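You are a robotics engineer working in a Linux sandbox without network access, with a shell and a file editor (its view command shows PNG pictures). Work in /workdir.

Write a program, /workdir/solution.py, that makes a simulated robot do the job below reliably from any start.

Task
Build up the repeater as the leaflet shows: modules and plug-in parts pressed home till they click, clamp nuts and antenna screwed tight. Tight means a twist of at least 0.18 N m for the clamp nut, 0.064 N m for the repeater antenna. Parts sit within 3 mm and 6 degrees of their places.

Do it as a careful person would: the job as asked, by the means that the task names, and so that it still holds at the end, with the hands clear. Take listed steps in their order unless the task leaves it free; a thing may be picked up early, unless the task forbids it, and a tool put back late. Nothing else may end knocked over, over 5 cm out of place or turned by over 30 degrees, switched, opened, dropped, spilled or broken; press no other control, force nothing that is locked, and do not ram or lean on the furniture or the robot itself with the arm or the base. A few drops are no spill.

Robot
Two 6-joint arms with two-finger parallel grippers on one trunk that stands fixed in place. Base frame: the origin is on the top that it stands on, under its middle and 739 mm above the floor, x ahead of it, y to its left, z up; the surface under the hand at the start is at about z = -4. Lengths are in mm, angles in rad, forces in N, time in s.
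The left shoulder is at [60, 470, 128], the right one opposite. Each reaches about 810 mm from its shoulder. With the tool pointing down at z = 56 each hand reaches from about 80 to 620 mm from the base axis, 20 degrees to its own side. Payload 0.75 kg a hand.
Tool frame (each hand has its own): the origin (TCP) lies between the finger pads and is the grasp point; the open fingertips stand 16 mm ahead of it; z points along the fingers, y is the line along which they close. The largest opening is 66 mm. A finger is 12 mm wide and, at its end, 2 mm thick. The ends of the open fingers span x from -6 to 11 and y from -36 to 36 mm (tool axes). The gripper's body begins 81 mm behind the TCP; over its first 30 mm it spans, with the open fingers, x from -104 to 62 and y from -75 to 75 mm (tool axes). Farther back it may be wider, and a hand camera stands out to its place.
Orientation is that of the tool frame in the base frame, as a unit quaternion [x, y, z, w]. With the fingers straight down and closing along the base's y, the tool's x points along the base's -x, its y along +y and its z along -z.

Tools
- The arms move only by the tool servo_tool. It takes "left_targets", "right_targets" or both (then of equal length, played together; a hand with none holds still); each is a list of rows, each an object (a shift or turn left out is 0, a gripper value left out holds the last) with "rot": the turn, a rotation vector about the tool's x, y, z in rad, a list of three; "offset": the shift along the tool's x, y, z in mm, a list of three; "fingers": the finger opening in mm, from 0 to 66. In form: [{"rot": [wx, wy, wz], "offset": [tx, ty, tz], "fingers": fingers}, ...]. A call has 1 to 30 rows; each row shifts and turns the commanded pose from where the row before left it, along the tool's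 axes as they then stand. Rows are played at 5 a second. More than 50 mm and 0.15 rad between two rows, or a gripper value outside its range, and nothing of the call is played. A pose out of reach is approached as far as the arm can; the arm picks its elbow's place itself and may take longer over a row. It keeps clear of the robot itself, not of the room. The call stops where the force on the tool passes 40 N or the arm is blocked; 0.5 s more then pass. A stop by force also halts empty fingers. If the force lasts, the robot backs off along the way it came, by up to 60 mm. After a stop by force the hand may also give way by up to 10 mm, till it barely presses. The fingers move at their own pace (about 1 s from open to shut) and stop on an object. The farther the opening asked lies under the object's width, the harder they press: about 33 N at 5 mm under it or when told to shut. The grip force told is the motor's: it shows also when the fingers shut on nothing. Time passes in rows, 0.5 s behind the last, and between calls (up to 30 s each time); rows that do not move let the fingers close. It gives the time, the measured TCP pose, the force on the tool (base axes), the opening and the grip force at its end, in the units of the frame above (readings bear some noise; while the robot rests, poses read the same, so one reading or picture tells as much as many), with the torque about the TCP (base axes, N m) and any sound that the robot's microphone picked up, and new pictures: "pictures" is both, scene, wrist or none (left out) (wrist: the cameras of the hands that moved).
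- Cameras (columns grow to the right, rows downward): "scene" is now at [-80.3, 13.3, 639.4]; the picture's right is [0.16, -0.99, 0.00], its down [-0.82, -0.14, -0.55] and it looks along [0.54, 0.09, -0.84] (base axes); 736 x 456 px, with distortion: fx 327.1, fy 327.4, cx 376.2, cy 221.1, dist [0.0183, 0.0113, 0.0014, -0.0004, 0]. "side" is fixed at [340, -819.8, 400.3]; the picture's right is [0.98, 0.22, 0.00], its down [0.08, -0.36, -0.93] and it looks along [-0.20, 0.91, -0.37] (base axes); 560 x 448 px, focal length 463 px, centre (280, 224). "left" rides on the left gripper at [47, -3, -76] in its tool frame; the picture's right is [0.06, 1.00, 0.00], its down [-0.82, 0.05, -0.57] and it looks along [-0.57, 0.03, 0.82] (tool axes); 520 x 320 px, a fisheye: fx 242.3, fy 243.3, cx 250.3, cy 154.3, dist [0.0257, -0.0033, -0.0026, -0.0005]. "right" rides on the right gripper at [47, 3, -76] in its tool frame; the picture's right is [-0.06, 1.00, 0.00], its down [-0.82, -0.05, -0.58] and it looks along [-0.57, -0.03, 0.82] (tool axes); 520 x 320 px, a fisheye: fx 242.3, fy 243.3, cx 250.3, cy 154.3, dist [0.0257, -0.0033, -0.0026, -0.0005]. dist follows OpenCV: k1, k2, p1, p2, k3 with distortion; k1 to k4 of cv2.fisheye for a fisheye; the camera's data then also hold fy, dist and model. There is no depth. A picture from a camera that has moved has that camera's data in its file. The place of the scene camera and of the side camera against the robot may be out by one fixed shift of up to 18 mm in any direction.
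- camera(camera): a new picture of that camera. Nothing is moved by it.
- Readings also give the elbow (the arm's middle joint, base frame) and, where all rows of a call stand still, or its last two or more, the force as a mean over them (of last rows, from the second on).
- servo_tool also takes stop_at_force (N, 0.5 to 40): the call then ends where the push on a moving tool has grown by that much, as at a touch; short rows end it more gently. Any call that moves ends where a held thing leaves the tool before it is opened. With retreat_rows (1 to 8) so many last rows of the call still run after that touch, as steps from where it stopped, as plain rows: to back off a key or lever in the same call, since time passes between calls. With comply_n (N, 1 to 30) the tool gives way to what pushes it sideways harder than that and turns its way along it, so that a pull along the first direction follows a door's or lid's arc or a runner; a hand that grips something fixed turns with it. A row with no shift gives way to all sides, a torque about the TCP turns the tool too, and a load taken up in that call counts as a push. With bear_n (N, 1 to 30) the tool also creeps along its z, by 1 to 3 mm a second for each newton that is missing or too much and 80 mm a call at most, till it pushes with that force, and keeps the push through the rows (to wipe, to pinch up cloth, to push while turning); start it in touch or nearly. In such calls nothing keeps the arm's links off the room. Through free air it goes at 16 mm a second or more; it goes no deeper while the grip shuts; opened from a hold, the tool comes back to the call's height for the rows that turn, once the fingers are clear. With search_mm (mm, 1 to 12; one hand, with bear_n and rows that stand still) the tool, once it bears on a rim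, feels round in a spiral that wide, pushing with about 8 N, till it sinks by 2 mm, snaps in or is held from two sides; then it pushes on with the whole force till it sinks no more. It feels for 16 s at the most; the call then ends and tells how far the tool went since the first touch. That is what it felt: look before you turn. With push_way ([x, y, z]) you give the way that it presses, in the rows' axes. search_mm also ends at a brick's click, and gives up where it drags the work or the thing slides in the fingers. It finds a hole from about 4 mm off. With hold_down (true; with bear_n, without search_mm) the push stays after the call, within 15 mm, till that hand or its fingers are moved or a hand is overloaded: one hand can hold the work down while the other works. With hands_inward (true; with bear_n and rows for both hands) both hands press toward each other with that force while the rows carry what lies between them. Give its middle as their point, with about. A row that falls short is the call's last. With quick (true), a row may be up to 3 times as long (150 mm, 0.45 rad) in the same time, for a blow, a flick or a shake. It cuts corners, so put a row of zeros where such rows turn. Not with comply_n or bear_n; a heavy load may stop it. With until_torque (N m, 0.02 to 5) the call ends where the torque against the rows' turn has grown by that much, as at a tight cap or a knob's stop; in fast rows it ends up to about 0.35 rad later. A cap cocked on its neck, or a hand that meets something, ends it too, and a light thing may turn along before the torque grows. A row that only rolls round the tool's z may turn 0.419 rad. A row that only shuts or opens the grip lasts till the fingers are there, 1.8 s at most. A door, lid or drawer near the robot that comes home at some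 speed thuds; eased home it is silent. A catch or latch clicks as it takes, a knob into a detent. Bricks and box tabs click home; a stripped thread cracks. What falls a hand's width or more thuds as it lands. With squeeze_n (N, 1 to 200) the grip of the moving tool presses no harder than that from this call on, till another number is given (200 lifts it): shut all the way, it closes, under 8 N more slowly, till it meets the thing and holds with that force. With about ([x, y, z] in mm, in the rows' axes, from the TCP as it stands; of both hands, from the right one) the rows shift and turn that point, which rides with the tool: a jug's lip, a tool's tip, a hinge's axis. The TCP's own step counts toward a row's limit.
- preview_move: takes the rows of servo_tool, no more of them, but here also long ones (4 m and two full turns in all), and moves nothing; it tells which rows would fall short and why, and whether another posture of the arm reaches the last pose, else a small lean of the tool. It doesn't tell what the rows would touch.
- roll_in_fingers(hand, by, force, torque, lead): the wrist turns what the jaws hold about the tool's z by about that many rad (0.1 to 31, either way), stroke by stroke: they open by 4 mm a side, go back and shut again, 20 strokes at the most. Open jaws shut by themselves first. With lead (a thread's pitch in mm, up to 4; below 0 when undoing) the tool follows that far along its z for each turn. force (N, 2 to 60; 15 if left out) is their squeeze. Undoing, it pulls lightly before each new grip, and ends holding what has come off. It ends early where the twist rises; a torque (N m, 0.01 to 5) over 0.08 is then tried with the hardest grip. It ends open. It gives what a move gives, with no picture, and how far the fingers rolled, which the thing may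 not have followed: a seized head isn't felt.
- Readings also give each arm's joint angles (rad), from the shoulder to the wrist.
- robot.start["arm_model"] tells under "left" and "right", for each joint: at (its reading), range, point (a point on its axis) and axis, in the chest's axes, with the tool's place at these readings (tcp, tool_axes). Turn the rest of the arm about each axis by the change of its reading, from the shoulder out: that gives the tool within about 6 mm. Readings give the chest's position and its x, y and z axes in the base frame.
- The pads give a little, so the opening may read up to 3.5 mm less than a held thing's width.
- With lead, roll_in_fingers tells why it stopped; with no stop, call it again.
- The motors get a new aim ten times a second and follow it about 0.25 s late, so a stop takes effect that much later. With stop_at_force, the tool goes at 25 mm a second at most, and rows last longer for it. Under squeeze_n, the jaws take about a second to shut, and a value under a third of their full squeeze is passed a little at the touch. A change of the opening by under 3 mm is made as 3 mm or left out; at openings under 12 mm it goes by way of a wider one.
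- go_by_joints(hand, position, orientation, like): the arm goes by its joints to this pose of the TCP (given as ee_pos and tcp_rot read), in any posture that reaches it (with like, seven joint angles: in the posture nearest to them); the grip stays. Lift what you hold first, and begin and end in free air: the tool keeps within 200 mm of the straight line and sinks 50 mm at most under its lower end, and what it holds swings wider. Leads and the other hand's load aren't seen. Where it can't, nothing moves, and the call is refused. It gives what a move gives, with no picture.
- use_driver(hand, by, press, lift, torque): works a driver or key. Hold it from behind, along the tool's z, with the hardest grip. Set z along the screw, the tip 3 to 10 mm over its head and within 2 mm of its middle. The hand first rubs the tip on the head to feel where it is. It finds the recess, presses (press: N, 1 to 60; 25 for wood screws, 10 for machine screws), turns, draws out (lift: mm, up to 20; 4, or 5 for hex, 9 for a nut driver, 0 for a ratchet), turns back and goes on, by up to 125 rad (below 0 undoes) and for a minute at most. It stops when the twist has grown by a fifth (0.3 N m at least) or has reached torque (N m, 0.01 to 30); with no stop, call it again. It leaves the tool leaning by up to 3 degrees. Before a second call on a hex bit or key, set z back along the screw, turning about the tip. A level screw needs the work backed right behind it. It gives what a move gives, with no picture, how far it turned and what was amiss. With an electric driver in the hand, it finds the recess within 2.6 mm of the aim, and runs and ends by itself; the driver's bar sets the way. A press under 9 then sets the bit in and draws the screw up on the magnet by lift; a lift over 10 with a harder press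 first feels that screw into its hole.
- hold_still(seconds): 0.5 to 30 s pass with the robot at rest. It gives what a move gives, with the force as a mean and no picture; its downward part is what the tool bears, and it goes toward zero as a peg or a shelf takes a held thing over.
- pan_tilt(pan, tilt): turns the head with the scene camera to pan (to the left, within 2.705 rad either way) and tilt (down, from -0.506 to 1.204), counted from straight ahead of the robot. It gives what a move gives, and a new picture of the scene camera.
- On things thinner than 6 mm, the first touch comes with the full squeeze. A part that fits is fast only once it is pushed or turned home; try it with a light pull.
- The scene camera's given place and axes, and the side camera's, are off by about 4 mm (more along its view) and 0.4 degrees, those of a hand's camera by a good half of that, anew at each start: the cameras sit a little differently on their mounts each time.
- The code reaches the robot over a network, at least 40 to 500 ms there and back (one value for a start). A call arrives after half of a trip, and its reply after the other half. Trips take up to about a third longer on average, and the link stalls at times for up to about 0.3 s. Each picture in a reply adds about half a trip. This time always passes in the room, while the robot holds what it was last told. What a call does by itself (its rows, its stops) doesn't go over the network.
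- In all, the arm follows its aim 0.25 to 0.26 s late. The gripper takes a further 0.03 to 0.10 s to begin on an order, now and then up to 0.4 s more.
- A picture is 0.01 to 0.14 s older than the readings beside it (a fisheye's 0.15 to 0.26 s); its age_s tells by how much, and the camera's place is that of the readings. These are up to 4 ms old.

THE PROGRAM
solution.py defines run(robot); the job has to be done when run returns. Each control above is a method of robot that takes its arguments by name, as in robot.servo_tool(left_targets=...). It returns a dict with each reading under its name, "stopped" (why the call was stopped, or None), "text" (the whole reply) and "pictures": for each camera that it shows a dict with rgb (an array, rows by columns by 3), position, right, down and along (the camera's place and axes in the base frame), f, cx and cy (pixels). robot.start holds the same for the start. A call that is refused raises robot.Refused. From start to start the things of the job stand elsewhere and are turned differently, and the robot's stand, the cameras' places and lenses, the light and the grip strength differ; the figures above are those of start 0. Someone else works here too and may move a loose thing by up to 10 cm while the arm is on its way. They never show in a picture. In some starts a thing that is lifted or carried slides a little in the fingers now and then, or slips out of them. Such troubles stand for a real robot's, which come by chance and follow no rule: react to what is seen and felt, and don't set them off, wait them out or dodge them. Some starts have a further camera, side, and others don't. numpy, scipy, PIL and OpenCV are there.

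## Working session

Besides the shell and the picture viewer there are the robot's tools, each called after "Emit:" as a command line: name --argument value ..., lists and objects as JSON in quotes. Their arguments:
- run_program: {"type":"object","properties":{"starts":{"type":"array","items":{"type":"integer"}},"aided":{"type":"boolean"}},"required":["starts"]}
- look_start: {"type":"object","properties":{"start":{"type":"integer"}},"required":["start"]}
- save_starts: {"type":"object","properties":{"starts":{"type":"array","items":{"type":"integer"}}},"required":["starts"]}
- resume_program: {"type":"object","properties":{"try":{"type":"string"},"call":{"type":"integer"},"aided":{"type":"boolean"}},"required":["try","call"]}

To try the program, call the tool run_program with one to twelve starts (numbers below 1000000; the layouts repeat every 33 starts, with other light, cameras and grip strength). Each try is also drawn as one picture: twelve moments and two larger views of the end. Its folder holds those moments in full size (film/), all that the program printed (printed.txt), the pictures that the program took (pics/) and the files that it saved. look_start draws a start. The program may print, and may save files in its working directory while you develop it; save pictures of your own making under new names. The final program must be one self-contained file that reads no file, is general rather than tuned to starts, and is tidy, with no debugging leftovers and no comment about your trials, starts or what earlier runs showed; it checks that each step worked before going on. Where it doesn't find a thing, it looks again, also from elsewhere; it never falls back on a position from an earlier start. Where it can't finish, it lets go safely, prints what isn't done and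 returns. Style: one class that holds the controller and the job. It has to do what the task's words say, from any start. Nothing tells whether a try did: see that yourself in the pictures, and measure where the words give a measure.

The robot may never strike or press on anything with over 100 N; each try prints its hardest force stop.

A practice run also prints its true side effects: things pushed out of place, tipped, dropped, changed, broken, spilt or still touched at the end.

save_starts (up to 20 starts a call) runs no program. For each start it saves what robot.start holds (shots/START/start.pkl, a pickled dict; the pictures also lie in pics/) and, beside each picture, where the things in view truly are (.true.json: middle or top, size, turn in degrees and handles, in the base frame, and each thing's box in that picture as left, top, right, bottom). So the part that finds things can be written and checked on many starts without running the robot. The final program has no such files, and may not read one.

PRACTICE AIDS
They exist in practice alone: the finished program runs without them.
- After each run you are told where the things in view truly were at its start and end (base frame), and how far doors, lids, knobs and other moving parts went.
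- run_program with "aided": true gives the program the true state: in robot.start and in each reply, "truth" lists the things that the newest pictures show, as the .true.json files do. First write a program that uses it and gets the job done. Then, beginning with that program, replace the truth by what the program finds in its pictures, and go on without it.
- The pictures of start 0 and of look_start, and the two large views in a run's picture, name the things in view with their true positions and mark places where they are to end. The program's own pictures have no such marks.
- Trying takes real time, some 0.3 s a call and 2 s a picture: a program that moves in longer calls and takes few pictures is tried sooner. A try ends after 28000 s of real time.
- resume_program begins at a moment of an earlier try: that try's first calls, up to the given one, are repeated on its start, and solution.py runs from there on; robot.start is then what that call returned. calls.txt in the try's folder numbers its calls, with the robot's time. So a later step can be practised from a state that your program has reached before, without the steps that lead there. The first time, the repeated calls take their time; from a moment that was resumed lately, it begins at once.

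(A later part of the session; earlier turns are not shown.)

```bash
cd /workdir && cat src/p6_class.py
```

```text
# ---------------------------------------------------------------- the job

# What the pictures calibrate: the joints' zeros, the cameras' mounts, the bench's and the chassis's place.
ZEROS = {"left": slice(0, 6), "right": slice(6, 12)}
MOUNTS = {"left": slice(12, 18), "right": slice(18, 24)}
BENCH_PLACE, CHASSIS_PLACE = slice(24, 28), slice(28, 31)
FIRST_DOUBT = np.r_[[0.012, 0.012, 0.012, 0.035, 0.035, 0.035] * 2, [2, 2, 2, 0.004, 0.004, 0.004] * 2,
                    12, 12, 6, 0.04, 7, 7, 0.03]
DRIFT = np.r_[[0.0003] * 12, [0.03, 0.03, 0.03, 0.0001, 0.0001, 0.0001] * 2, 0.02, 0.02, 0.02, 0, 0.15, 0.15, 0.001]
OPEN, PICK_GAPE, SEAT_GAPE = 66.0, 12.0, 3.0
REGRASP, ATTEMPTS = 4.0, 3
PLUGS = ("link", "fuse", "crystal", "knob", "key")
TORQUES, PITCH, STROKE = {"nut": 0.18, "antenna": 0.064}, 1.0, 5.3
# Points of the bench that each hand looks at in a survey, and its bearing in degrees.
OUTLOOKS = {"right": [(330, -150, 0), (150, 30, 180), (300, 160, 120), (420, 10, 90)],
            "left": [(60, -150, 0), (20, 80, 180), (-60, 0, -90), (-150, -140, -90), (-280, 80, -60), (-450, 0, 0)]}


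class RepeaterJob:
    """Drives the robot and builds the repeater."""

    def __init__(self, robot):
        self.robot, self.reading = robot, robot.start
        self.state, self.doubt = np.zeros(len(FIRST_DOUBT)), np.diag(FIRST_DOUBT ** 2)
        self.aims = dict.fromkeys(HANDS)
        self.senses = {hand: np.zeros(6) for hand in HANDS}
        self.push, self.clicked, self.jolted = 0.0, False, set()
        self.goals = {}
        self.mounts = {}
        self.parts = kit()
        self.held = self.grip = self.old_grip = self.grip_share = self.busy = None

    # ------------------------------------------------------------ where things are

    def read_pose(self, hand):
        return pose_of(self.reading[f"{hand}_ee_pos"], Rotation.from_quat(self.reading[f"{hand}_tcp_rot"]).as_matrix())

    def joints(self, hand):
        return joints_for(hand, self.read_pose(hand)) + self.state[ZEROS[hand]]

    def tool(self, hand):
        return tool_at(hand, self.joints(hand))

    def opening(self, hand):
        return self.reading[f"{hand}_grip_width"]

    def bench(self, state=None):
        x, y, z, yaw = (self.state if state is None else state)[BENCH_PLACE]
        return shift(x, y, z) @ turn("z", yaw)

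    def chassis(self, state=None):
        x, y, yaw = (self.state if state is None else state)[CHASSIS_PLACE]
        return self.bench(state) @ shift(x, y) @ turn("z", yaw)

    def bodies(self, without=None):
        """Everything that stands in the way, as (model, pose) pairs."""
        bench = self.bench()
        fixed = [(shape, bench) for shape in (TABLE, TRAY, ROOM, OTHER_KIT)]
        fixed += [(CHASSIS, self.chassis()), (LEAFLET, bench @ LEAFLET_AT), (STAND, np.eye(4))]
        return fixed + [(part.model, part.pose) for part in self.parts
                        if part.pose is not None and part is not without and part is not self.held]

    def hiders(self, without=None):
        """What may hide things from a camera, as (model, pose) pairs."""
        return [(CHASSIS, self.chassis()), (TRAY, self.bench())] + [
            (part.model, part.pose) for part in self.parts if part.pose is not None and part is not without]

    def room_at(self, hand, joints, width, bodies):
        """How much room the arm has at each of these joint angles; less than none beyond their range."""
        _, fore, tool = arm_frames(hand, joints)
        balls = [balls_at(tool, np.r_[HAND_BALLS, finger_balls(width)]), balls_at(fore, FOREARM_BALLS)]
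        if self.held:
            balls.append(balls_at(tool @ self.grip, self.held.balls))
        reachable = (joint_room(joints) > -0.13) & (abs(joints_for(hand, tool) - joints).max(-1) < 0.01)
        return np.where(reachable, clearance(np.concatenate(balls, -2), bodies), -99)

    # ------------------------------------------------------------ moving

    def play(self, hand, path, fingers=None, push=0.0, **options):
        """Moves along true joint angles, one row each, and ends pushing down with about this force."""
        if self.aims[hand] is None:
            self.take_aim(hand)
        rows = []
        for goal, self.push in zip(path, np.linspace(self.push, push, len(path) + 1)[1:]):
            self.senses[hand] = np.clip(self.senses[hand] + (goal - self.goals[hand]) / 0.0007, -1, 1)
            self.goals[hand] = goal
            for pose in between(self.aims[hand], self.aim_for(hand, goal), 49, 0.148):
                step = step_of(inverse(self.aims[hand]) @ pose)
                if norm(step[:3]) < 0.6 and norm(step[3:]) < 0.006:
                    rows.append({})
                else:
                    rows.append({"offset": step[:3].tolist(), "rot": step[3:].tolist()})
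                    self.aims[hand] = pose
        if fingers is not None:
            rows[0]["fingers"] = float(fingers)
        chunks = np.array_split(rows, (len(rows) + 29) // 30)
        for chunk in chunks:
            extra = options if chunk is chunks[-1] else {**options, "pictures": "none"}
            self.command("servo_tool", **{f"{hand}_targets": list(chunk)}, **extra)
            if self.reading["stopped"]:
                raise RuntimeError(self.reading["stopped"])

    def command(self, control, **arguments):
        """Calls a control and keeps its reply. After a stop the commanded poses are the measured ones."""
        self.reading = getattr(self.robot, control)(**arguments)
        self.clicked |= any("heard" in line and ("snap" in line or "click" in line)
                            for line in self.reading["text"].splitlines())
        if self.reading["stopped"]:
            self.push, self.jolted = 0.0, set(HANDS)
            for hand in HANDS:
                self.aims[hand], self.goals[hand] = self.read_pose(hand), self.joints(hand)

    def aim_for(self, hand, goal):
        """The pose to command so that the joints, with their sag and friction, come to the goal."""
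        sag = sag_of(hand, goal, self.push)
        trail = (FRICTION + FRICTION_SHARE * abs(sag)) * self.senses[hand]
        return tool_at(hand, goal - self.state[ZEROS[hand]] - sag + trail)

    def take_aim(self, hand):
        """Sets the commanded pose, from which rows count, to a known one."""
        self.goals[hand], self.senses[hand] = self.joints(hand), np.zeros(6)
        aim = self.aims[hand] = self.aim_for(hand, self.goals[hand])
        self.jolted.discard(hand)
        self.command("go_by_joints", hand=hand, position=aim[:3, 3].tolist(), like=list(self.reading[f"{hand}_joint angles"]),
                     orientation=Rotation.from_matrix(aim[:3, :3]).as_quat().tolist())

    def trim(self, hand):
        """Learns from where a move through free air ended; gives by how much it missed."""
        miss = difference(self.tool(hand), tool_at(hand, self.goals[hand]))
        gain = np.clip(norm(miss * [1, 1, 1, 150, 150, 150]) / 7, 0.3, 0.9)
        self.aims[hand] = nudged(self.aims[hand], gain * miss)
        return norm(miss[:3])

    def route(self, hand, goal):
        """The shortest free path of joint angles to the goal, by way of some postures around the straight one."""
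        if joint_room(goal) < -0.1:
            raise RuntimeError("out of reach")
        ends, bodies, width = np.array([self.joints(hand), goal]), self.bodies(), self.opening(hand)
        tools, rooms = tool_at(hand, ends), self.room_at(hand, ends, width, bodies)

        def free(start, end):
            dense = np.linspace(start, end, 2 * len(joint_path(start, end)) + 1)
            away = norm(tool_at(hand, dense)[:, None, :3, 3] - tools[:, :3, 3])
            return (self.room_at(hand, dense, width, bodies) >= np.minimum((rooms - 1.5 + 0.15 * away).min(1), 15)).all()

        scatter = np.random.default_rng(0).random((3, 150, 6))
        near = ends[0] + scatter[0] * (goal - ends[0]) + scatter[1] - 0.5 + scatter[2, :, :1] * (0, -0.7, 0, 0, 0, 0)
        near = np.vstack([joints_for(hand, shift(z=z) @ tools) for z in (40, 90, 160)] + [PARKED, near])
        near = np.clip(near, JOINTS_LOW, JOINTS_HIGH)
        stops = np.r_[ends, near[self.room_at(hand, near, width, bodies) > 8]]
        lengths, tested = rows_for(stops[:, None] - stops) + 3, set()
        for _ in range(400):
            before, way = csgraph.dijkstra(lengths, indices=1, return_predecessors=True)[1], [0]
            if before[0] < 0:
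                break
            while way[-1] != 1:
                way.append(before[way[-1]])
            legs = list(zip(way, way[1:]))
            blocked = [(a, b) for a, b in legs if (a, b) not in tested and not free(stops[a], stops[b])]
            if not blocked:
                return np.vstack([[*joint_path(stops[a], stops[b]), stops[b]] for a, b in legs])
            tested.update(legs)
            for a, b in blocked:
                lengths[a, b] = lengths[b, a] = 0
        raise RuntimeError("no free way for the arm")

    def travel(self, hand, goal, **options):
        """Takes a hand to these joint angles, after the other one has made room."""
        if self.busy != hand:
            self.park()
        self.busy = hand
        if hand in self.jolted:
            self.take_aim(hand)
        self.play(hand, [*self.route(hand, goal), goal], **options)
        self.trim(hand)

    def glide(self, hand, pose, stride=12, rests=0, **options):
        """Moves the tool straight to a pose, by the stride in each row."""
        path = joints_for(hand, between(tool_at(hand, self.goals[hand]), pose, stride))
        if joint_room(path).min() < -0.1:
            raise RuntimeError("out of reach")
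        self.play(hand, [*path] + [path[-1]] * rests, **options)

    def relax(self, hand, push=0.0, goal=None):
        """Lets the arm rest without strain where it is, or at joint angles nearby."""
        self.goals[hand], self.senses[hand] = self.joints(hand) if goal is None else goal, np.zeros(6)
        self.play(hand, [self.goals[hand]] * 2, push=push)

    def fingers(self, hand, width, **options):
        self.command("servo_tool", **{f"{hand}_targets": [{"fingers": float(width)}, {}]}, **options)

    # ------------------------------------------------------------ seeing

    def camera_of(self, view, state, jitter=np.zeros(6)):
        """The true pose of a view's camera by a calibration."""
        if view.hand is None:
            return nudged(view.given, jitter)
        tool = tool_at(view.hand, view.joints + state[ZEROS[view.hand]] + jitter)
        return tool @ nudged(self.mounts[view.hand], state[MOUNTS[view.hand]])

    def last_view(self, camera):
        """The view of the last reply, with the robot's own parts marked as not clear."""
        view = make_view(self.reading["pictures"][camera])
        view.hand, view.given = camera if camera in HANDS else None, view.pose
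        if view.hand:
            view.joints = joints_for(camera, self.read_pose(camera))
            view.pose = self.camera_of(view, self.state)
            if self.held:
                self.held.pose = self.tool(camera) @ self.grip
            corners = place(inverse(view.pose) @ self.tool(camera), finger_corners(self.opening(camera), FINGER[:, 0]))
            cover(view, np.concatenate([corners[:, 1:], corners[:, :-1]], 2).reshape(-1, 8, 3), 3)
        return view

    def register(self, view, tries=3):
        """Finds the view's true pose by the chassis and the tray, and learns from it."""
        size = len(self.state)
        self.doubt = self.doubt + np.diag(DRIFT ** 2)
        root = np.diag(np.r_[np.zeros(size), [0.0008] * 6 if view.hand else [7, 7, 7, 0.007, 0.007, 0.007]])
        root[:size, :size] = np.linalg.cholesky(self.doubt)
        hiders = self.hiders()
        modules = [(part, self.hiders(part)) for part in self.parts if part.seated and part.kind == "module"]

        def sights_at(x):
            state = self.state + x[:size]
            camera, chassis = self.camera_of(view, state, x[size:]), self.chassis(state)
            return [sight_of(view, CHASSIS, chassis, camera, hiders[1:]),
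                    sight_of(view, TRAY, self.bench(state), camera, hiders[:1] + hiders[2:]),
                    *(sight_of(view, part.model, chassis @ part.seat, camera, others) for part, others in modules)]

        result = fit(sights_at, root, tries)
        good = result.share > 0.55 and result.found.sum() > 40
        if good:
            self.state, self.doubt = self.state + result.x[:size], result.cov[:size, :size]
            view.pose = self.camera_of(view, self.state, result.x[size:])
            for part in self.parts:
                part.pose = self.chassis() @ part.seat if part.seated else part.pose
        return good

    def find_mounts(self):
        """Finds where each hand's camera sits by the fingers in its first picture."""
        for hand in HANDS:
            view = make_view(self.reading["pictures"][hand])
            mount = self.mounts[hand] = inverse(self.read_pose(hand)) @ view.pose
            fingers, own = fingers_model(self.opening(hand)), MOUNTS[hand]
            result = fit(lambda x: [sight_of(view, fingers, np.eye(4), nudged(mount, x))], FIRST_DOUBT[own])
            if result.share > 0.6:
                self.state[own], self.doubt[own, own] = result.x, result.cov

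    def find_bench(self, view):
        """Finds the dark chassis beside the light tray."""
        x, y = np.meshgrid(np.arange(-160, 441, 4), np.arange(-120, 121, 4))
        pattern = np.float32((abs(x - TRAY_AT[0]) < 120) & (abs(y - TRAY_AT[1]) < 105)) - ((abs(x) < 135) & (abs(y) < 75))
        xs, ys, best = np.arange(-700, 900, 4), np.arange(0, 760, 4), 0
        for yaw in np.arange(-120, -59, 3) * DEG:
            frame = shift(z=20) @ turn("z", yaw)
            plan = likeness(plan_of(view, frame, xs, ys)[0], "light")
            _, score, _, (i, j) = cv2.minMaxLoc(cv2.matchTemplate(plan, pattern, cv2.TM_CCOEFF_NORMED))
            if score > best:
                best, self.state[BENCH_PLACE] = score, (*place(frame, at(xs[i] + 160, ys[j] + 120, -25)), yaw)
        return best > 0.4 and self.register(view, 6)

    def park(self):
        """Takes the arms out of the way."""
        for hand in HANDS:
            if hand not in self.goals:
                start = self.joints(hand)
                raised = start - (0, 0.2, 0, 0, 0, 0)
                self.play(hand, np.r_[joint_path(start, raised), joint_path(raised, PARKED)], fingers=OPEN)
        if self.busy:
            self.travel(self.busy, PARKED, fingers=OPEN)
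            self.busy = None

    def look_at(self, hands, point, distance, side=EZ, bearing=None, without=None):
        """Takes a picture of a point, from as near to the given side as an arm can; None if none can."""
        yaw, pitch, roll, farther = (a.ravel() for a in np.meshgrid(
            np.arange(0, 360, 20) * DEG, np.arange(-72, 49, 12) * DEG, (-0.4, 0, 0.4), (0, 40, 90)))
        gaze, reach = at(-np.sin(20 * DEG), 0, np.cos(20 * DEG)), distance + farther
        poses = shift(*point) @ turn("z", yaw) @ turn("y", np.pi - pitch) @ turn("x", roll)
        sides = -poses[:, :3, :3] @ gaze
        poses = poses @ shift(*-(HAND_CAMERA + np.outer(reach, gaze)).T)
        cost = 8 * norm(sides - unit(side)) + abs(roll) + 0.04 * farther + (0 if bearing is None else abs(wrap(yaw - bearing)))
        options, bodies = [], self.bodies()
        for hand in hands:
            joints = joints_for(hand, poses)
            costs = (cost + 0.3 * abs(joints - self.joints(hand)).sum(1) + 0.01 * norm(point - SHOULDERS[hand]))
            order = [k for k in np.argsort(costs) if joint_room(joints[k]) > 0]
            for batch in np.array_split(order, len(order) // 60 + 1) if order else ():
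                rays = point + sides[batch, None] * np.linspace(15, reach[batch], 20).T[..., None]
                good = batch[(self.room_at(hand, joints[batch], OPEN, bodies) > 18)
                             & (clearance(np.concatenate([rays, 0 * rays[..., :1]], -1), self.bodies(without)) > 2)]
                if len(good):
                    options.append((costs[good[0]], hand, joints[good[0]]))
                    break
        if not options:
            return None
        _, hand, joints = min(options)
        self.travel(hand, joints, fingers=OPEN, pictures="wrist")
        view = self.last_view(hand)
        self.register(view)
        return view
```

```bash
cd /workdir && cat src/p6b_search.py src/p7_plan.py
```

```text
    # ------------------------------------------------------------ finding the parts

    def supports(self):
        return [(TABLE, self.bench()), *self.hiders()[:2],
                *((part.model, part.pose) for part in self.parts if part.seated and part.kind == "module")]

    def feet(self, part, point):
        """Points near this one at each height at which the part may rest there."""
        around = point + 0.4 * np.median(part.size) * np.array([0 * EX, EX, -EX, EY, -EY])
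        levels = np.unique(on_top(around, self.supports())[:, 2])
        return [at(*point[:2], z) for z in (levels[-1] + (0, BAR_REST) if part.kind == "bar" else levels)]

    def survey(self):
        """Looks the whole bench over with the head's camera and the hands'."""
        self.park()
        self.command("pan_tilt", pan=0.1, tilt=1.1)
        scene = self.last_view("scene")
        if self.state[BENCH_PLACE].any():
            self.register(scene)
        elif not self.find_bench(scene):
            raise RuntimeError("the chassis and the tray are not seen")
        views = [self.look_at([hand], place(self.bench(), at(x, y, 10)), 300, bearing=bearing * DEG)
                 for hand, outlooks in OUTLOOKS.items() for x, y, bearing in outlooks]
        for view in filter(None, views):
            view.pose = self.camera_of(view, self.state)
        return [scene, *filter(None, views)]

    def search(self, parts, views, ruled_out=()):
        """Gives each of these parts the pose that the views bear out best, or none."""
        for part in parts:
            part.pose = None
        x, y = np.meshgrid(np.arange(-600, 720, GRID), np.arange(-420, 360, GRID))
        ground = on_top(place(self.bench(), np.dstack([x, y, 0 * x])), self.supports())
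        parts = sorted(parts, key=lambda part: (part.size.max() < 100, part.holder is None, PAINTS[part.paint] is None,
                                                -part.size.max()))
        for height, group in itertools.groupby(parts, lambda part: 22 if part.size.max() > 100 else 8):
            drapes = [drape(view, ground + height * EZ, self.bodies()[1:]) for view in views]
            for part in group:
                cells, best = list(blobs(paint_map(drapes, ground, part.paint), part, 16)), 0.4
                if part.holder is not None:
                    cells.insert(0, np.unravel_index(np.hypot(x - part.holder[0], y - part.holder[1]).argmin(), x.shape))
                cells = [(i, j) for i, j in cells if all(norm(ground[i, j, :2] - point[:2]) > 22 for point in ruled_out)
                         and clearance(np.r_[ground[i, j] + height * EZ, 0][None], self.hiders()[2:]) > 2]
                for (rank, (i, j)), choice in itertools.product(enumerate(cells), range(min(len(views), 2))):
                    if best > 0.84 - 0.005 * rank:
                        break
                    view = views[np.argsort([-weights[i - 2:i + 3, j - 2:j + 3].sum() for _, weights in drapes])[choice]]
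                    result = recognise(view, part, self.feet(part, ground[i, j]), 1.3 * height, self.hiders(part))
                    if result.share - 0.005 * rank > best:
                        best, part.pose = result.share - 0.005 * rank + 0.04, result.pose
                for view in views:
                    view.slopes.clear()

    def inspect(self, part, views):
        """Looks closely at a part where it is thought to be, and finds how it lies."""
        point, side, looks = place(part.pose, part.middle), EZ, []
        for _ in range(5):
            view = self.look_at(HANDS, point, 125 + part.size.max() / 2, side, without=part)
            if view is None:
                break
            views.append(view)
            result = recognise(view, part, self.feet(part, point), 14, self.hiders(part), [part.pose])
            if result.share < 0.5:
                break
            part.pose = result.pose
            if result.sure or self.in_seat(part):
                self.check_neighbours(part, view)
                return True
            point = place(part.pose, part.middle)
            corners = np.array(list(itertools.product((-1, 1), (-1.3, 1.3), (-1, 1)))) @ part.pose[:3, :3].T
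            toward = unit(SHOULDERS[view.hand] - point) - sum(looks)
            side = max(corners[corners[:, 2] > 0], key=lambda corner: corner[:2] @ toward[:2])
            looks.append(1.3 * unit(side))
        return False

    def check_neighbours(self, part, view):
        """Brings the poses of the other loose parts in a close view up to date."""
        for other in self.parts:
            if other is part or other.seated or other.pose is None or norm((other.pose - view.pose)[:3, 3]) > 260:
                continue
            last, result = other.pose, refit(view, other, other.pose, RESTING * 1.5, self.hiders(other))
            if result.sought[0] > 20 and result.share > 0.55:
                other.pose = result.pose
            elif result.sought[0] > 20 and result.share < 0.3:
                self.search([other], [view])
                if other.pose is None or norm((other.pose - last)[:3, 3]) > 130:
                    other.pose = last

    def locate(self, part):
        """Finds a part: where it was last, else nearby, else anywhere on the bench."""
        views, ruled_out, last = [], [], part.pose

        def found(tries):
            for _ in range(tries * any(views)):
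                self.search([part], list(filter(None, views)), ruled_out)
                if part.pose is None or self.inspect(part, views):
                    return part.pose is not None
                ruled_out.append(place(part.pose, part.middle))
            return False

        if last is not None:
            if self.inspect(part, views):
                return
            point = on_top(place(last, part.middle[None]), self.supports())[0]
            views += [self.look_at(HANDS, point, 260, bearing=bearing) for bearing in (-1.6, 1.6)]
            if found(1):
                return
        views[:] = self.survey()
        self.search([other for other in self.parts if not other.seated], views)
        if not found(4):
            part.pose = None
            raise RuntimeError("it is not seen")

    # ------------------------------------------------------------ planning

    def grasp_costs(self, part, poses, usable, gape):
        """By pose, hand and grasp: how awkward it is to hold the part there; infinite where it can't be."""
        grasps, bodies = part.grasps, self.bodies(part)
        costs = np.full((len(poses), len(HANDS), len(usable)), np.inf)
        pairs = np.argwhere(usable & (poses[:, 2, :3] @ grasps.poses[:, :3, 2].T < -0.3))
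        for batch in np.array_split(pairs, len(pairs) // 1500 + 1):
            for side, hand in enumerate(HANDS):
                tools = poses[batch[:, 0]] @ grasps.poses[batch[:, 1]]
                joints = joints_for(hand, np.array([tools, tools @ shift(z=-STANDOFF), shift(z=part.lift) @ tools]))
                slack = np.where(abs(joints - joints[0]).max((0, 2)) < 0.7, joint_room(joints).min(0), -1)
                some = np.flatnonzero(slack > 0)
                _, fore, tool = arm_frames(hand, joints[:2, some])
                room = clearance(np.concatenate([balls_at(tool, HAND_BALLS), balls_at(fore, FOREARM_BALLS)], 2), bodies).min(0)
                some, room = some[room > 3], room[room > 3]
                widths, gaps = grasps.widths[batch[some, 1]], np.zeros(len(some))
                for width in np.unique(widths):
                    balls = np.vstack([finger_balls(min(width + gape, OPEN))] + [
                        finger_balls(min(width + gape, OPEN))[::3] - (0, 0, back, 0) for back in (20, STANDOFF)])
                    gaps[widths == width] = clearance(balls_at(tools[some[widths == width]], balls), bodies, 4.0)
                cost = (0.06 * np.maximum(15 - room, 0) + 0.25 * (4 - gaps) + 4 * np.maximum(0.25 - slack[some], 0)
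                        + 1.0 * (1 + tools[some, 2, 2]))
                costs[batch[some, 0], side, batch[some, 1]] = np.where(gaps > 0.3, cost, np.inf)
        return costs

    def stops_for(self, part):
        """Poses on the table, at places well apart, in which the part can be set down."""
        x, y = np.meshgrid(np.arange(-360, 481, 20), np.arange(-260, 141, 20))
        feet = place(self.bench(), np.c_[x.ravel(), y.ravel(), 0 * x.ravel()])
        balls = np.c_[feet + 5 * EZ, np.full(len(feet), norm(part.size[[0, 2]]) / 2)]
        room = clearance(balls[:, None], self.bodies(part)[1:], 70.0)
        reach = np.array([abs(norm(feet - shoulder) - 440) for shoulder in SHOULDERS.values()])
        merit = np.where(room > 18, room - 0.2 * reach.min(0) - 0.05 * reach.max(0), -np.inf)
        spots = []
        while len(spots) < 14 and np.isfinite(merit.max()):
            spots.append(feet[merit.argmax()])
            merit[norm(feet - spots[-1]) < 75] = -np.inf
        stops = np.array([shift(*spot) @ turn("z", yaw * DEG) @ rest
                          for spot in spots for yaw in range(0, 360, 30) for rest in part.rests]).reshape(-1, 4, 4)
        return stops[clearance(balls_at(stops, part.balls), self.bodies(part)[1:]) > 15]

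    def plan(self, part):
        """The first move of the easiest way to the part's seat: a hand, a grasp and where to set it down, if at all."""
        grasps = part.grasps
        starts, seats = part.pose @ part.twins, self.chassis() @ part.seat @ part.twins
        first = self.grasp_costs(part, starts, np.ones(len(grasps.costs), bool), PICK_GAPE)
        last = self.grasp_costs(part, shift(z=part.proud) @ seats, grasps.final, SEAT_GAPE)
        take, seat = first.min(0) + grasps.costs, last.min(0) + grasps.views
        onward, stops = seat, None
        for breadth in (30, 150):
            if (take + onward).min() < 5 + REGRASP * (breadth > 30) * 2:
                break
            usable = np.zeros(len(grasps.costs), bool)
            for costs in (*take, *(seat + grasps.costs)):
                ranked = np.argsort(costs)[:np.isfinite(costs).sum()]
                usable[ranked[:breadth // 2]] = usable[ranked[::len(ranked) // breadth + 1]] = True
            usable[grasps.costs == 0] |= breadth > 30
            stops = self.stops_for(part)
            middle = self.grasp_costs(part, stops, usable, PICK_GAPE)
            for _ in range(3):
                via = middle + (middle + grasps.costs + onward).min((1, 2), keepdims=True) + REGRASP
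                onward = np.minimum(seat, via.min(0, initial=np.inf))
        total = take + onward
        if not np.isfinite(total.min()):
            raise RuntimeError("no grasp leads to its place")
        side, grasp = np.unravel_index(total.argmin(), total.shape)
        part.pose = starts[first[:, side, grasp].argmin()]
        direct = onward[side, grasp] == seat[side, grasp]
        return Record(hand=HANDS[side], index=grasp, grasp=grasps.poses[grasp], width=grasps.widths[grasp], cost=total.min(),
                      twin=part.twins[last[:, side, grasp].argmin() * direct],
                      stop=None if direct else stops[via[:, side, grasp].argmin()])
```

```bash
cd /workdir && cat src/p8_handle.py src/p9_job.py
```

```text
    # ------------------------------------------------------------ handling

    def check_grip(self, hand):
        """Finds in the last picture how the held part sits in the fingers."""
        part, tool = self.held, self.tool(hand)
        view = make_view(self.reading["pictures"][hand])
        view.pose, view.lenient = tool @ nudged(self.mounts[hand], self.state[MOUNTS[hand]]), True
        result, slid = find_grip(view, part, tool, self.old_grip, self.grip_share)
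        if result.share < 0.4 or self.opening(hand) < 3:
            raise RuntimeError("it is not seen in the fingers")
        part.pose, self.grip, self.grip_share = result.pose, inverse(tool) @ result.pose, result.share
        if slid:
            self.old_grip = self.grip

    def pick(self, part, move):
        hand = move.hand
        self.travel(hand, joints_for(hand, part.pose @ move.grasp @ shift(z=-STANDOFF)), fingers=OPEN, pictures="wrist")
        view = self.last_view(hand)
        result = refit(view, part, part.pose, RESTING * 1.5, self.hiders(part))
        if result.share < 0.5:
            raise RuntimeError("it is not where it was")
        part.pose = result.pose
        goal = part.pose @ move.grasp
        self.glide(hand, goal @ shift(z=-STANDOFF + 8), 3, fingers=min(move.width + PICK_GAPE, OPEN))
        self.trim(hand)
        self.glide(hand, goal, 6)
        self.fingers(hand, 0)
        if abs(self.opening(hand) - move.width + 1) > 4:
            raise RuntimeError("the fingers did not close on it")
        self.held, self.grip, self.grip_share = part, inverse(self.tool(hand)) @ part.pose, 0.72
        self.grip[1, 3] -= place(self.grip, move.grasp[:3, 3])[1]
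        self.grip = self.old_grip = self.grip @ inverse(move.twin)
        self.glide(hand, shift(z=part.lift) @ goal, 8, 2, pictures="wrist")
        self.check_grip(hand)

    def let_go(self, hand, gape):
        """Opens the fingers by the gape and draws them back."""
        self.relax(hand, 1.0)
        part, self.held = self.held, None
        part.pose = self.tool(hand) @ self.grip
        self.fingers(hand, min(self.opening(hand) + gape + 1, OPEN))

    def put(self, part, hand, pose):
        self.travel(hand, joints_for(hand, shift(z=25) @ pose @ inverse(self.grip)), pictures="wrist")
        self.check_grip(hand)
        goal = pose @ inverse(self.grip)
        self.glide(hand, shift(z=7) @ goal, 6)
        self.trim(hand)
        self.glide(hand, shift(z=-1.5) @ goal, 3)
        self.let_go(hand, PICK_GAPE)
        part.pose = pose
        self.glide(hand, goal @ shift(z=-STANDOFF), 8)

    def find_seat(self, part, hand):
        """The held part's seat, as the last picture shows it from where the hand is reckoned to be."""
        view = self.last_view(hand)
        self.register(view)
        seat = self.camera_of(view, self.state) @ inverse(view.pose) @ self.chassis() @ part.seat
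        self.check_grip(hand)
        hosts = [host for host in self.parts[:4] if host.seated and part.kind in PLUGS
                 and abs(host.seat[0, 3] - part.seat[0, 3]) < 30]
        if hosts:
            spread = [0.8, 0.8, 0.4, 0.003, 0.003, 0.006]
            found = [refit(view, host, seat @ inverse(part.seat) @ host.seat, spread, self.hiders(host)).pose
                     @ inverse(host.seat) @ part.seat for host in hosts]
            seat = nudged(seat, np.mean([difference(pose, seat) for pose in found], 0))
        return seat

    def miss(self, hand, seat):
        """Where the held part is, from its seat."""
        return step_of(inverse(seat) @ self.tool(hand) @ self.grip)

    def hover(self, part, hand):
        """Brings the held part over its seat, and gives that."""
        seat = self.chassis() @ part.seat
        self.travel(hand, joints_for(hand, shift(z=part.lift) @ seat @ inverse(self.grip)), pictures="wrist")
        seat = self.find_seat(part, hand)
        self.glide(hand, shift(z=part.depth + 9) @ seat @ inverse(self.grip), 8, 2, pictures="wrist")
        self.trim(hand)
        return self.find_seat(part, hand)

    def insert(self, part, hand):
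        """Lowers the held part into its seat. Where it lands on the rim, the next likeliest place is tried."""
        seat, rim, dip = self.hover(part, hand), part.depth, 2 if part.kind in TORQUES else 6
        offsets = np.stack(np.mgrid[-7:7.1:0.25, -7:7.1:0.25], -1)
        chances = (3 + norm(offsets) ** 2 / 2 + 1.2 * (offsets @ self.grip[1, :2]) ** 2) ** -2
        for _ in range(14):
            aim = offsets.reshape(-1, 2)[ndimage.gaussian_filter(chances, 3).argmax()]
            self.glide(hand, seat @ shift(*aim, rim + 3.5) @ inverse(self.grip), 2)
            self.glide(hand, seat @ shift(*aim, rim - dip + 3) @ inverse(self.grip), 1.2)
            self.glide(hand, seat @ shift(*aim, rim - dip) @ inverse(self.grip), 1, 2,
                       push=7 if part.kind in PLUGS else 1, pictures="wrist")
            seat = self.find_seat(part, hand)
            miss = self.miss(hand, seat)
            height = miss[2] + abs(miss[[4, 3]]) @ part.size[:2] / 2
            if self.clicked or (norm(miss[:2]) < 1.5 if part.kind in TORQUES else height < rim - 3.3 and norm(miss[:2]) < 5):
                break
            rim = np.clip(height, rim, part.depth + 4)
            chances *= 1 - 0.85 * np.exp(-(norm(offsets - miss[:2]) / 1.1) ** 4)
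            chances *= 1 - 0.3 * np.exp(-norm(offsets - aim) ** 2)
            self.relax(hand)
            self.glide(hand, shift(z=8) @ self.tool(hand), 3)
        else:
            raise RuntimeError("it does not go in")
        if part.kind not in PLUGS:
            self.glide(hand, seat @ shift(*miss[:2], part.proud) @ inverse(self.grip), 1.5, 2,
                       push=6 if part.kind == "module" else 2)
        self.let_go(hand, SEAT_GAPE + 1)
        self.check_seat(part, hand)

    def check_seat(self, part, hand):
        """Draws the open hand back, and looks whether the part stands in its seat."""
        self.glide(hand, self.tool(hand) @ shift(z=-STANDOFF), 6, 2, pictures="wrist")
        view = self.last_view(hand)
        view.lenient = True
        self.register(view)
        result = refit(view, part, part.pose, np.array([1.5, 1.5, 3, 0.03, 0.03, 0.02]), self.hiders(part))
        part.pose = result.pose
        if not self.clicked and not (result.share > 0.45 and self.in_seat(part)):
            raise RuntimeError("it does not stand in its seat")

    def in_seat(self, part):
        """Whether the part stands in its seat, if not yet home."""
        miss = step_of(inverse(self.chassis() @ part.seat) @ min(part.pose @ part.twins, key=lambda pose: norm(
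            pose[:3, 0] - self.chassis()[:3, 0])))
        return norm(miss[:2]) < 4.5 and -5 < miss[2] + abs(miss[[4, 3]]) @ part.size[:2] / 2 < max(part.depth - 6, 8) and norm(miss[3:]) < 0.2

    def press(self, part):
        """Presses a part with the shut fingertips, harder and harder, till it clicks."""
        hand, pose = self.plan_press(part)
        self.travel(hand, joints_for(hand, shift(z=30) @ pose), fingers=0)
        self.glide(hand, shift(z=part.proud + 1) @ pose, 3)
        for push in range(5, 48, 6):
            height = (self.tool(hand) - pose)[2, 3]
            if self.clicked or height < -5 or norm(self.reading[f"{hand}_contact_force"]) > 32:
                break
            self.glide(hand, shift(z=max(height - 2, 0)) @ pose, 2, 3, push=push)
        self.glide(hand, shift(z=30) @ pose, 8)
        if not self.clicked:
            raise RuntimeError("it does not click")

    def roll(self, hand, angle, **options):
        """Turns the tool about its own axis."""
        count = int(abs(angle) / 0.41) + 1
        self.aims[hand], self.goals[hand] = self.aims[hand] @ turn("z", angle), self.goals[hand] + (0, 0, 0, 0, 0, angle)
        self.command("servo_tool", **{f"{hand}_targets": [{"rot": [0, 0, angle / count]}] * count}, **options)

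    def stroke(self, part, hand, pose, angle, **options):
        """Grips a part at a tool pose, turns it and goes back open; gives whether its twist ended the turn."""
        self.relax(hand, goal=joints_for(hand, pose))
        self.fingers(hand, 0)
        if abs(self.opening(hand) - part.grasps.widths[0]) > 3:
            raise RuntimeError("the fingers did not close on it")
        self.roll(hand, angle, **options)
        stop = self.reading["stopped"]
        self.fingers(hand, part.size[0] + PICK_GAPE)
        if stop and "torque" not in stop:
            raise RuntimeError(stop)
        if stop:
            self.take_aim(hand)
        self.roll(hand, joints_for(hand, pose)[5] - self.goals[hand][5])
        return bool(stop)

    def screw(self, part):
        """Runs a part down its thread and tightens it."""
        hold = shift(z=max(part.top - 24, 3.5) + FINGER_TIP[2]) @ turn("y", np.pi)
        seat, torque = self.chassis() @ part.seat, TORQUES[part.kind]
        hand = max(HANDS, key=lambda hand: joints_for(hand, seat @ hold)[2])
        seat = seat @ turn("z", joints_for(hand, seat @ hold)[5] + STROKE / 2)
        part.pose = seat @ shift(z=np.clip((part.pose - seat)[2, 3], 0, part.proud))
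        self.travel(hand, joints_for(hand, part.pose @ hold @ shift(z=-STANDOFF)), fingers=part.size[0] + PICK_GAPE)
        self.glide(hand, part.pose @ hold, 6)
        for _ in range(14):
            grasp = part.pose @ hold @ shift(-part.size[0] / 10)
            if (self.stroke(part, hand, part.pose @ hold, STROKE, until_torque=0.6 * torque)
                    and any(self.stroke(part, hand, grasp, 1.0, until_torque=1.05 * torque) for _ in range(4))):
                break
            part.pose[2, 3] = max(part.pose[2, 3] - PITCH * STROKE / (2 * np.pi), seat[2, 3])
        else:
            raise RuntimeError("it does not get tight")
        self.margin(part, hand, grasp)
        # A stop turns the hand back a little, so the last strokes go on till the pads slip.
        for _ in range(3):
            self.stroke(part, hand, grasp, 0.6)
        self.check_seat(part, hand)
        if (part.pose - seat)[2, 3] > 3:
            raise RuntimeError("it is tight before it is down")

    def plan_press(self, part):
        """A hand and a tool pose that put the shut fingertips on the middle of the seated part's top."""
        yaw, lean = (a.ravel() * DEG for a in np.meshgrid(range(0, 360, 15), range(-36, 37, 6)))
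        top = self.chassis() @ part.seat @ shift(z=min(part.top, 60))
        poses = top @ shift(z=4.85 * abs(np.sin(lean))) @ turn("z", yaw) @ turn("y", np.pi + lean) @ shift(*-FINGER_TIP)
        bodies = self.bodies(part) + [(part.model, shift(z=-3) @ self.chassis() @ part.seat)]
        costs = []
        for hand in HANDS:
            joints = joints_for(hand, np.array([poses, shift(z=30) @ poses]))
            slack, room = joint_room(joints).min(0), self.room_at(hand, joints[0], 0, bodies)
            cost = (3 * abs(lean) + 6 * np.maximum(0.3 - slack, 0) + np.maximum(2.5 - room, 0) + 0.6 * (hand != self.busy)
                    + 0.1 * abs(joints[0] - self.joints(hand)).sum(1))
            costs.append(np.where((slack > 0) & (room > 0), cost, np.inf))
        if not np.isfinite(np.min(costs)):
            raise RuntimeError("no hand can press it")
        side, best = np.unravel_index(np.argmin(costs), (len(HANDS), len(poses)))
        return HANDS[side], poses[best]

    # ------------------------------------------------------------ the whole job

    def back_off(self):
        """After a mishap: frees the busy hand, and sets down what it holds."""
        hand, part = self.busy, self.held
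        if hand is None:
            return
        self.relax(hand)
        if part and self.opening(hand) < 3:
            part.pose, self.held = self.tool(hand) @ self.grip, None
            part.pose[:3, 3] += on_top(place(part.pose, part.middle[None]), self.supports())[0] + 10 * EZ - place(part.pose, part.middle)
        if not self.held:
            if self.room_at(hand, self.joints(hand), self.opening(hand), self.bodies()) < 10:
                self.fingers(hand, min(self.opening(hand) + 5, OPEN))
                self.glide(hand, self.tool(hand) @ shift(z=-STANDOFF), 6)
            return
        if self.room_at(hand, self.joints(hand), self.opening(hand), self.bodies()) < 10:
            self.glide(hand, shift(z=part.lift - 10) @ self.tool(hand), 6)
        stops = self.stops_for(part)
        joints = joints_for(hand, np.array([stops, shift(z=40) @ stops]) @ inverse(self.grip))
        self.held = None
        merit = (np.minimum(self.room_at(hand, joints[0], self.opening(hand), self.bodies(part)), 3)
                 + 20 * np.minimum(joint_room(joints).min(0), 0.25) - 0.01 * rows_for(joints[0] - self.joints(hand)))
        self.held = part
        self.put(part, hand, stops[merit.argmax()])

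    def fit_part(self, part):
        """One attempt to take a part from wherever it is to its seat and to make it fast."""
        self.locate(part)
        if not self.in_seat(part):
            for _ in range(5):
                move = self.plan(part)
                self.pick(part, move)
                if move.stop is None:
                    break
                self.put(part, move.hand, move.stop)
            else:
                raise RuntimeError("no grasp leads to its place")
            self.insert(part, move.hand)
        if part.kind in TORQUES:
            self.screw(part)
        elif part.kind != "bar" and not self.clicked:
            self.press(part)

    def install(self, part):
        """Fits a part, trying again after mishaps; gives the last trouble if it is not done."""
        self.clicked, trouble = False, None
        for _ in range(ATTEMPTS):
            try:
                if trouble:
                    self.back_off()
                if not self.clicked:
                    self.fit_part(part)
                part.pose, part.seated = self.chassis() @ part.seat, True
                return None
            except (RuntimeError, self.robot.Refused) as error:
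                trouble = str(error)
                self.mishap(part, trouble)
        return trouble

    def mishap(self, part, trouble):
        print(f"{part.name}: {trouble}")
```

```bash
cd /workdir && cat dev/spy.py dev/x1.py dev/build.py dev/ed.py dev/lg.sh dev/ov.py dev/pics.py dev/harness.py; ls runs
```

```text
# ---- dev instrumentation
exec(open('/workdir/dev/tools.py').read())
SPY=Record(job=None,n=0,f=None,ctx='')
def say(*a): SPY.job.robot.say(*[np.round(x,1) if isinstance(x,np.ndarray) and x.size>2 else x for x in a])
def keep(tag,**k):
    if SPY.f is None:SPY.f=open('spy.pkl','wb');os.makedirs('ov',exist_ok=True)
    j=SPY.job;pickle.dump((tag,j.robot.n,dict(k,parts=[(p.pose,p.seated) for p in j.parts],state=j.state)),SPY.f);SPY.f.flush()
def overlay(tag,sights):
    os.makedirs('ov',exist_ok=True);cv2.imwrite(f'ov/{SPY.job.robot.n:04d}_{tag.replace(" ","_")}.jpg',draw(sights,2,text=f'#{SPY.job.robot.n} {tag}'),[1,80])
def B(p,T=None): return place(inverse(SPY.job.bench()),place(p.pose if T is None else T,p.middle)).round()
def _wrap():
    global refit,recognise,fit,find_grip
    r0,c0,f0,h0=refit,recognise,fit,find_grip
    D=lambda part,a,b:step_of(inverse(a@shift(*part.middle))@b@shift(*part.middle))*U
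    def fit(*a,**k):
        r=f0(*a,**k);SPY.fit=r;return r
    def refit(view,part,pose,spread,hiders=(),tries=2):
        r=r0(view,part,pose,spread,hiders,tries);who=sys._getframe(1).f_code.co_name
        if who not in('<genexpr>','recognise','find_grip','check_neighbours','find_seat'):
            say(f' {who} {r.share:.2f}/{r.sought.sum():.0f}',D(part,pose,r.pose))
            overlay(who,[sight_of(view,part.model,r.pose,hiders=hiders)]);keep(who,view=slim(view),name=part.name,pose=pose,out=r.pose,spread=spread)
        elif who=='find_seat':say(f' host {r.share:.2f}/{r.sought.sum():.0f}',D(part,pose,r.pose))
        elif who=='check_neighbours' and r.share<.55 and r.sought[0]>20:say(f' neighbour {part.name} {r.share:.2f}/{r.sought.sum():.0f}')
        return r
    def find_grip(view,part,tool,grip,expected):
        r,sl=h0(view,part,tool,grip,expected);d=D(part,tool@grip,r.pose);say(f' {"SLID" if sl else "grip"} {r.share:.2f}/{r.sought.sum():.0f}',d)
        overlay('grip',[sight_of(view,part.model,r.pose)]);keep('grip',view=slim(view),name=part.name,tool=tool,grip=grip,expected=expected,out=r.pose);return r,sl
    def recognise(view,part,feet,reach,hiders=(),guesses=()):
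        r=c0(view,part,feet,reach,hiders,guesses)
        if sys._getframe(1).f_code.co_name=='inspect':
            say(f' inspect {part.name} {view.hand} {r.share:.2f}',r.sure,B(part,r.pose),r.pose[2,:3]);overlay('rec',[sight_of(view,part.model,r.pose,hiders=hiders)])
            keep('rec',view=slim(view),name=part.name,feet=feet,reach=reach,out=r.pose,guesses=guesses)
        else:SPY.tried.setdefault(part.name,[]).append(r)
        return r
    J=RepeaterJob;g0=J.register
    def register(s,view,*a,**k):
        p=view.pose;ok=g0(s,view,*a,**k);r=SPY.fit
        say(' register',ok if r.sought.sum()>70 else 'True-few',r.shares.round(2).tolist(),r.sought.round().tolist(),difference(view.pose,p)*U,s.state[28:]*[1,1,57.3]);return ok
    J.register=register
    s0=J.search
    def search(s,parts,views,*a):
        SPY.tried={};t=time.process_time();keep('search',views=[slim(v) for v in views],name=[p.name for p in parts],a=a);s0(s,parts,views,*a)
        for p in parts:say(' found' if len(parts)>1 else 'SEARCH',p.name,None if p.pose is None else B(p),' '.join(f'{r.share:.2f}'+'*'*(r.pose is p.pose) for r in SPY.tried.get(p.name,[])))
    J.search=search
    p0=J.plan
    def plan(s,part,*a,**k):
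        snapshot(s);m=p0(s,part,*a,**k);tl=lambda T:np.degrees(np.arccos(-T[2,2]))*np.sign(T[2,0]+1e-6);end=s.chassis()@part.seat@m.twin if m.stop is None else m.stop
        say(f'PLAN {part.name} {m.hand} w{m.width:.0f} c{m.cost:.1f} g{part.grasps.costs[m.index]:.1f} {tl(part.pose@m.grasp):.0f}>{tl(end@m.grasp):.0f}','seat' if m.stop is None else B(part,m.stop));return m
    J.plan=plan
    f1=J.fingers
    def fingers(s,hand,w,**k):
        T=s.tool(hand);f1(s,hand,w,**k);say(f' fingers {w:.0f} ->',s.opening(hand),'off',difference(T,tool_at(hand,s.goals[hand]))[:3],'moved',difference(s.tool(hand),T)[:3])
    J.fingers=fingers
    m0=J.miss
    def miss(s,hand,seat):
        m=m0(s,hand,seat);say('miss',m*U,F(s,hand));return m
    J.miss=miss
    l0=J.glide
    def glide(s,hand,pose,*a,**k):
        l0(s,hand,pose,*a,**k);f=sys._getframe(1)
        if f.f_code.co_name=='press' and 'push' in k:say(' press',hand,k['push'],difference(s.tool(hand),f.f_locals['pose'])[:3],F(s,hand))
    J.glide=glide
    i0=J.install
    def install(s,part):
        snapshot(s);say('BEGIN',part.name);r=i0(s,part);say('DONE' if r is None else 'GAVE UP',part.name);return r
    J.install=install
    def mishap(s,part,t):say('MISHAP',t);print(f'#{s.robot.n}',part.name,t[-95:-48] if 'stopped' in t else t[:50])
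    J.mishap=mishap
    k0=J.stroke
    def stroke(s,part,hand,pose,angle,**k):
        r=k0(s,part,hand,pose,angle,**k);say(f' stroke {angle} {k.get("until_torque",0):.2f}',r,SPY.roll[-2]);return r
    J.stroke=stroke;k1=J.roll;SPY.roll=[]
    def roll(s,hand,angle,**k):
        q=s.joints(hand)[5];g=tool_at(hand,s.goals[hand]);k1(s,hand,angle,**k);SPY.roll.append(f'{s.joints(hand)[5]-q:.2f} {difference(s.tool(hand),g)[:3].round(1)} {F(s,hand)} {s.reading[hand+"_wrist_torque"][2]} {s.opening(hand)} {s.reading[hand+"_grasp_force"]}')
    J.roll=roll
    J.margin=lambda s,part,hand,grasp:all(s.stroke(part,hand,grasp,1.0,until_torque=f*TORQUES[part.kind]) for f in (1.25,1.5,1.8))
_wrap()
def true_of(j,p):
    w=p.name.split()
    return [(t['centre'],t['yaw'],t['tilt'],t['foot_top_z']) for t in j.robot.truth or [] if w[-1] in t['name'] and (w[0] in t['name'] or w[-1]=='fuse')]
def F(j,h): return np.array(j.reading.get(h+'_mean force') or j.reading[h+'_contact_force'])
def snapshot(j):
    d={k:v for k,v in vars(j).items() if k not in('robot','reading','parts','held','views')};d['parts']=[{k:v for k,v in vars(p).items() if k in('pose','seated')} for p in j.parts]
    d['held']=[p is j.held for p in j.parts];os.makedirs('snap',exist_ok=True);pickle.dump(d,open(f'snap/{j.robot.n}.pkl','wb'))
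def restore(j,path):
    d=pickle.load(open('/workdir/runs/'+path,'rb'))
    for p,q,h in zip(j.parts,d.pop('parts'),d.pop('held')):
        vars(p).update(q)
        if h:j.held=p
    vars(j).update(d)
def run(robot):
    robot=Rec(robot);j=SPY.job=RepeaterJob(robot)
    if RESUME:restore(j,RESUME)
    else:j.find_mounts();j.search(j.parts,j.survey())
    for p in j.parts:
        if not p.seated and j.install(p):
            print('GAVE UP',p.name);j.back_off()
            if p.kind in('module','bar'):break
    j.park()
RESUME=None
# build.py [tail.py]: writes solution.py = src/* (+ a dev tail)
import glob,sys
def text(): return ''.join(open(f).read() for f in sorted(glob.glob('/workdir/src/p*.py')))
if __name__=='__main__':
    t=text()
    for f in sys.argv[1:]: t+='\n\n'+open(f).read()
    compile(t,'solution.py','exec');open('/workdir/solution.py','w').write(t);print(len(t.split('\n')),'lines')
def sub(f,a,b,n=1):
    f='/workdir/'+f if '/' in f else __import__('glob').glob(f'/workdir/src/{f}_*.py')[0]
    t=open(f).read();assert t.count(a)>=1,('missing',a[:60]);assert n==0 or t.count(a)==n,(t.count(a),a[:60]);open(f,'w').write(t.replace(a,b))
def swap(f,name,new):
    """replace def name (function or method) by new text"""
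    import re
    f='/workdir/'+f if '/' in f else __import__('glob').glob(f'/workdir/src/{f}_*.py')[0]
    L=open(f).read().split('\n');i=[k for k,l in enumerate(L) if re.match(rf'(    )?def {name}\(',l)];assert len(i)==1,(name,i);i=i[0]
    ind=len(L[i])-len(L[i].lstrip());k=i+1
    while k<len(L) and (not L[k].strip() or len(L[k])-len(L[k].lstrip())>ind):k+=1
    while not L[k-1].strip():k-=1
    new=new.strip('\n').split('\n') if new.strip() else []
    if not new:
        while k<len(L)-1 and not L[k].strip():k+=1
    open(f,'w').write('\n'.join(L[:i]+new+L[k:]))
#!/bin/bash
# lg.sh RUN FROM TO [exclude-regex]
awk -F'[# ]' -v a=$2 -v b=$3 '$2>=a && $2<=b' /workdir/runs/$1/dbg.txt | grep -v -E "${4:-SNAP|register True}" | sed 's/  */ /g;s/\[ /[/g;s/ \]/]/g' | cut -c1-${W:-140}
# ov.py cols scale RUN:prefix[,prefix..] ... -> v/a.png
import sys,glob,cv2;sys.path.insert(0,'/workdir/dev')
from mont import mont
fs=[]
for a in sys.argv[3:]:
    r,ps=a.split(':')
    for p in ps.split(','):
        n,_,t=p.partition('_');fs+=sorted(glob.glob(f'/workdir/runs/{r}/ov/{int(n):04d}_{t}*'))
mont(fs,int(sys.argv[1]),float(sys.argv[2]),'/workdir/v/a.png',cv2.INTER_AREA);print(len(fs))
# pics.py cols scale RUN:n,n -> v/a.png  (pictures in the replies of these calls)
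from harness import *
ims=[]
for a in sys.argv[3:]:
    r,ns=a.split(':');L=readlog(r)
    for n in ns.split(','):
        rep=L[int(n)][2]
        for c in rep['pictures']:
            im=(255*(pic(rep,c)['rgb'][...,::-1]/255)**.75).astype(np.uint8).copy();cv2.putText(im,f'{r[4:]} #{n}',(4,14),0,.45,(255,255,255),1);ims.append(im)
mont(ims,int(sys.argv[1]),float(sys.argv[2]),'/workdir/v/a.png',cv2.INTER_CUBIC)
import os,sys
os.environ.setdefault('OPENBLAS_NUM_THREADS','1');sys.path.insert(0,'/workdir/dev')
import build
_f=f'/tmp/built_{os.getpid()%7}.py';open(_f,'w').write(build.text())
exec(compile(build.text(),_f,'exec'))
exec(compile(open('/workdir/dev/tools.py').read(),'/workdir/dev/tools.py','exec'))
003_start0
004_start0
004_start1
004_start2
004_start3
005_start0
005_start9
006_start12
006_start19
006_start8
007_start0
007_start3
007_start8
007_start9
008_start8
008_start9
009_start9
010_start9
011_start9
012_start0
012_start2
012_start8
012_start9
013_start0
013_start2
014_start0
015_start0
016_start0
017_start100
017_start101
017_start102
017_start107
017_start108
017_start99
```

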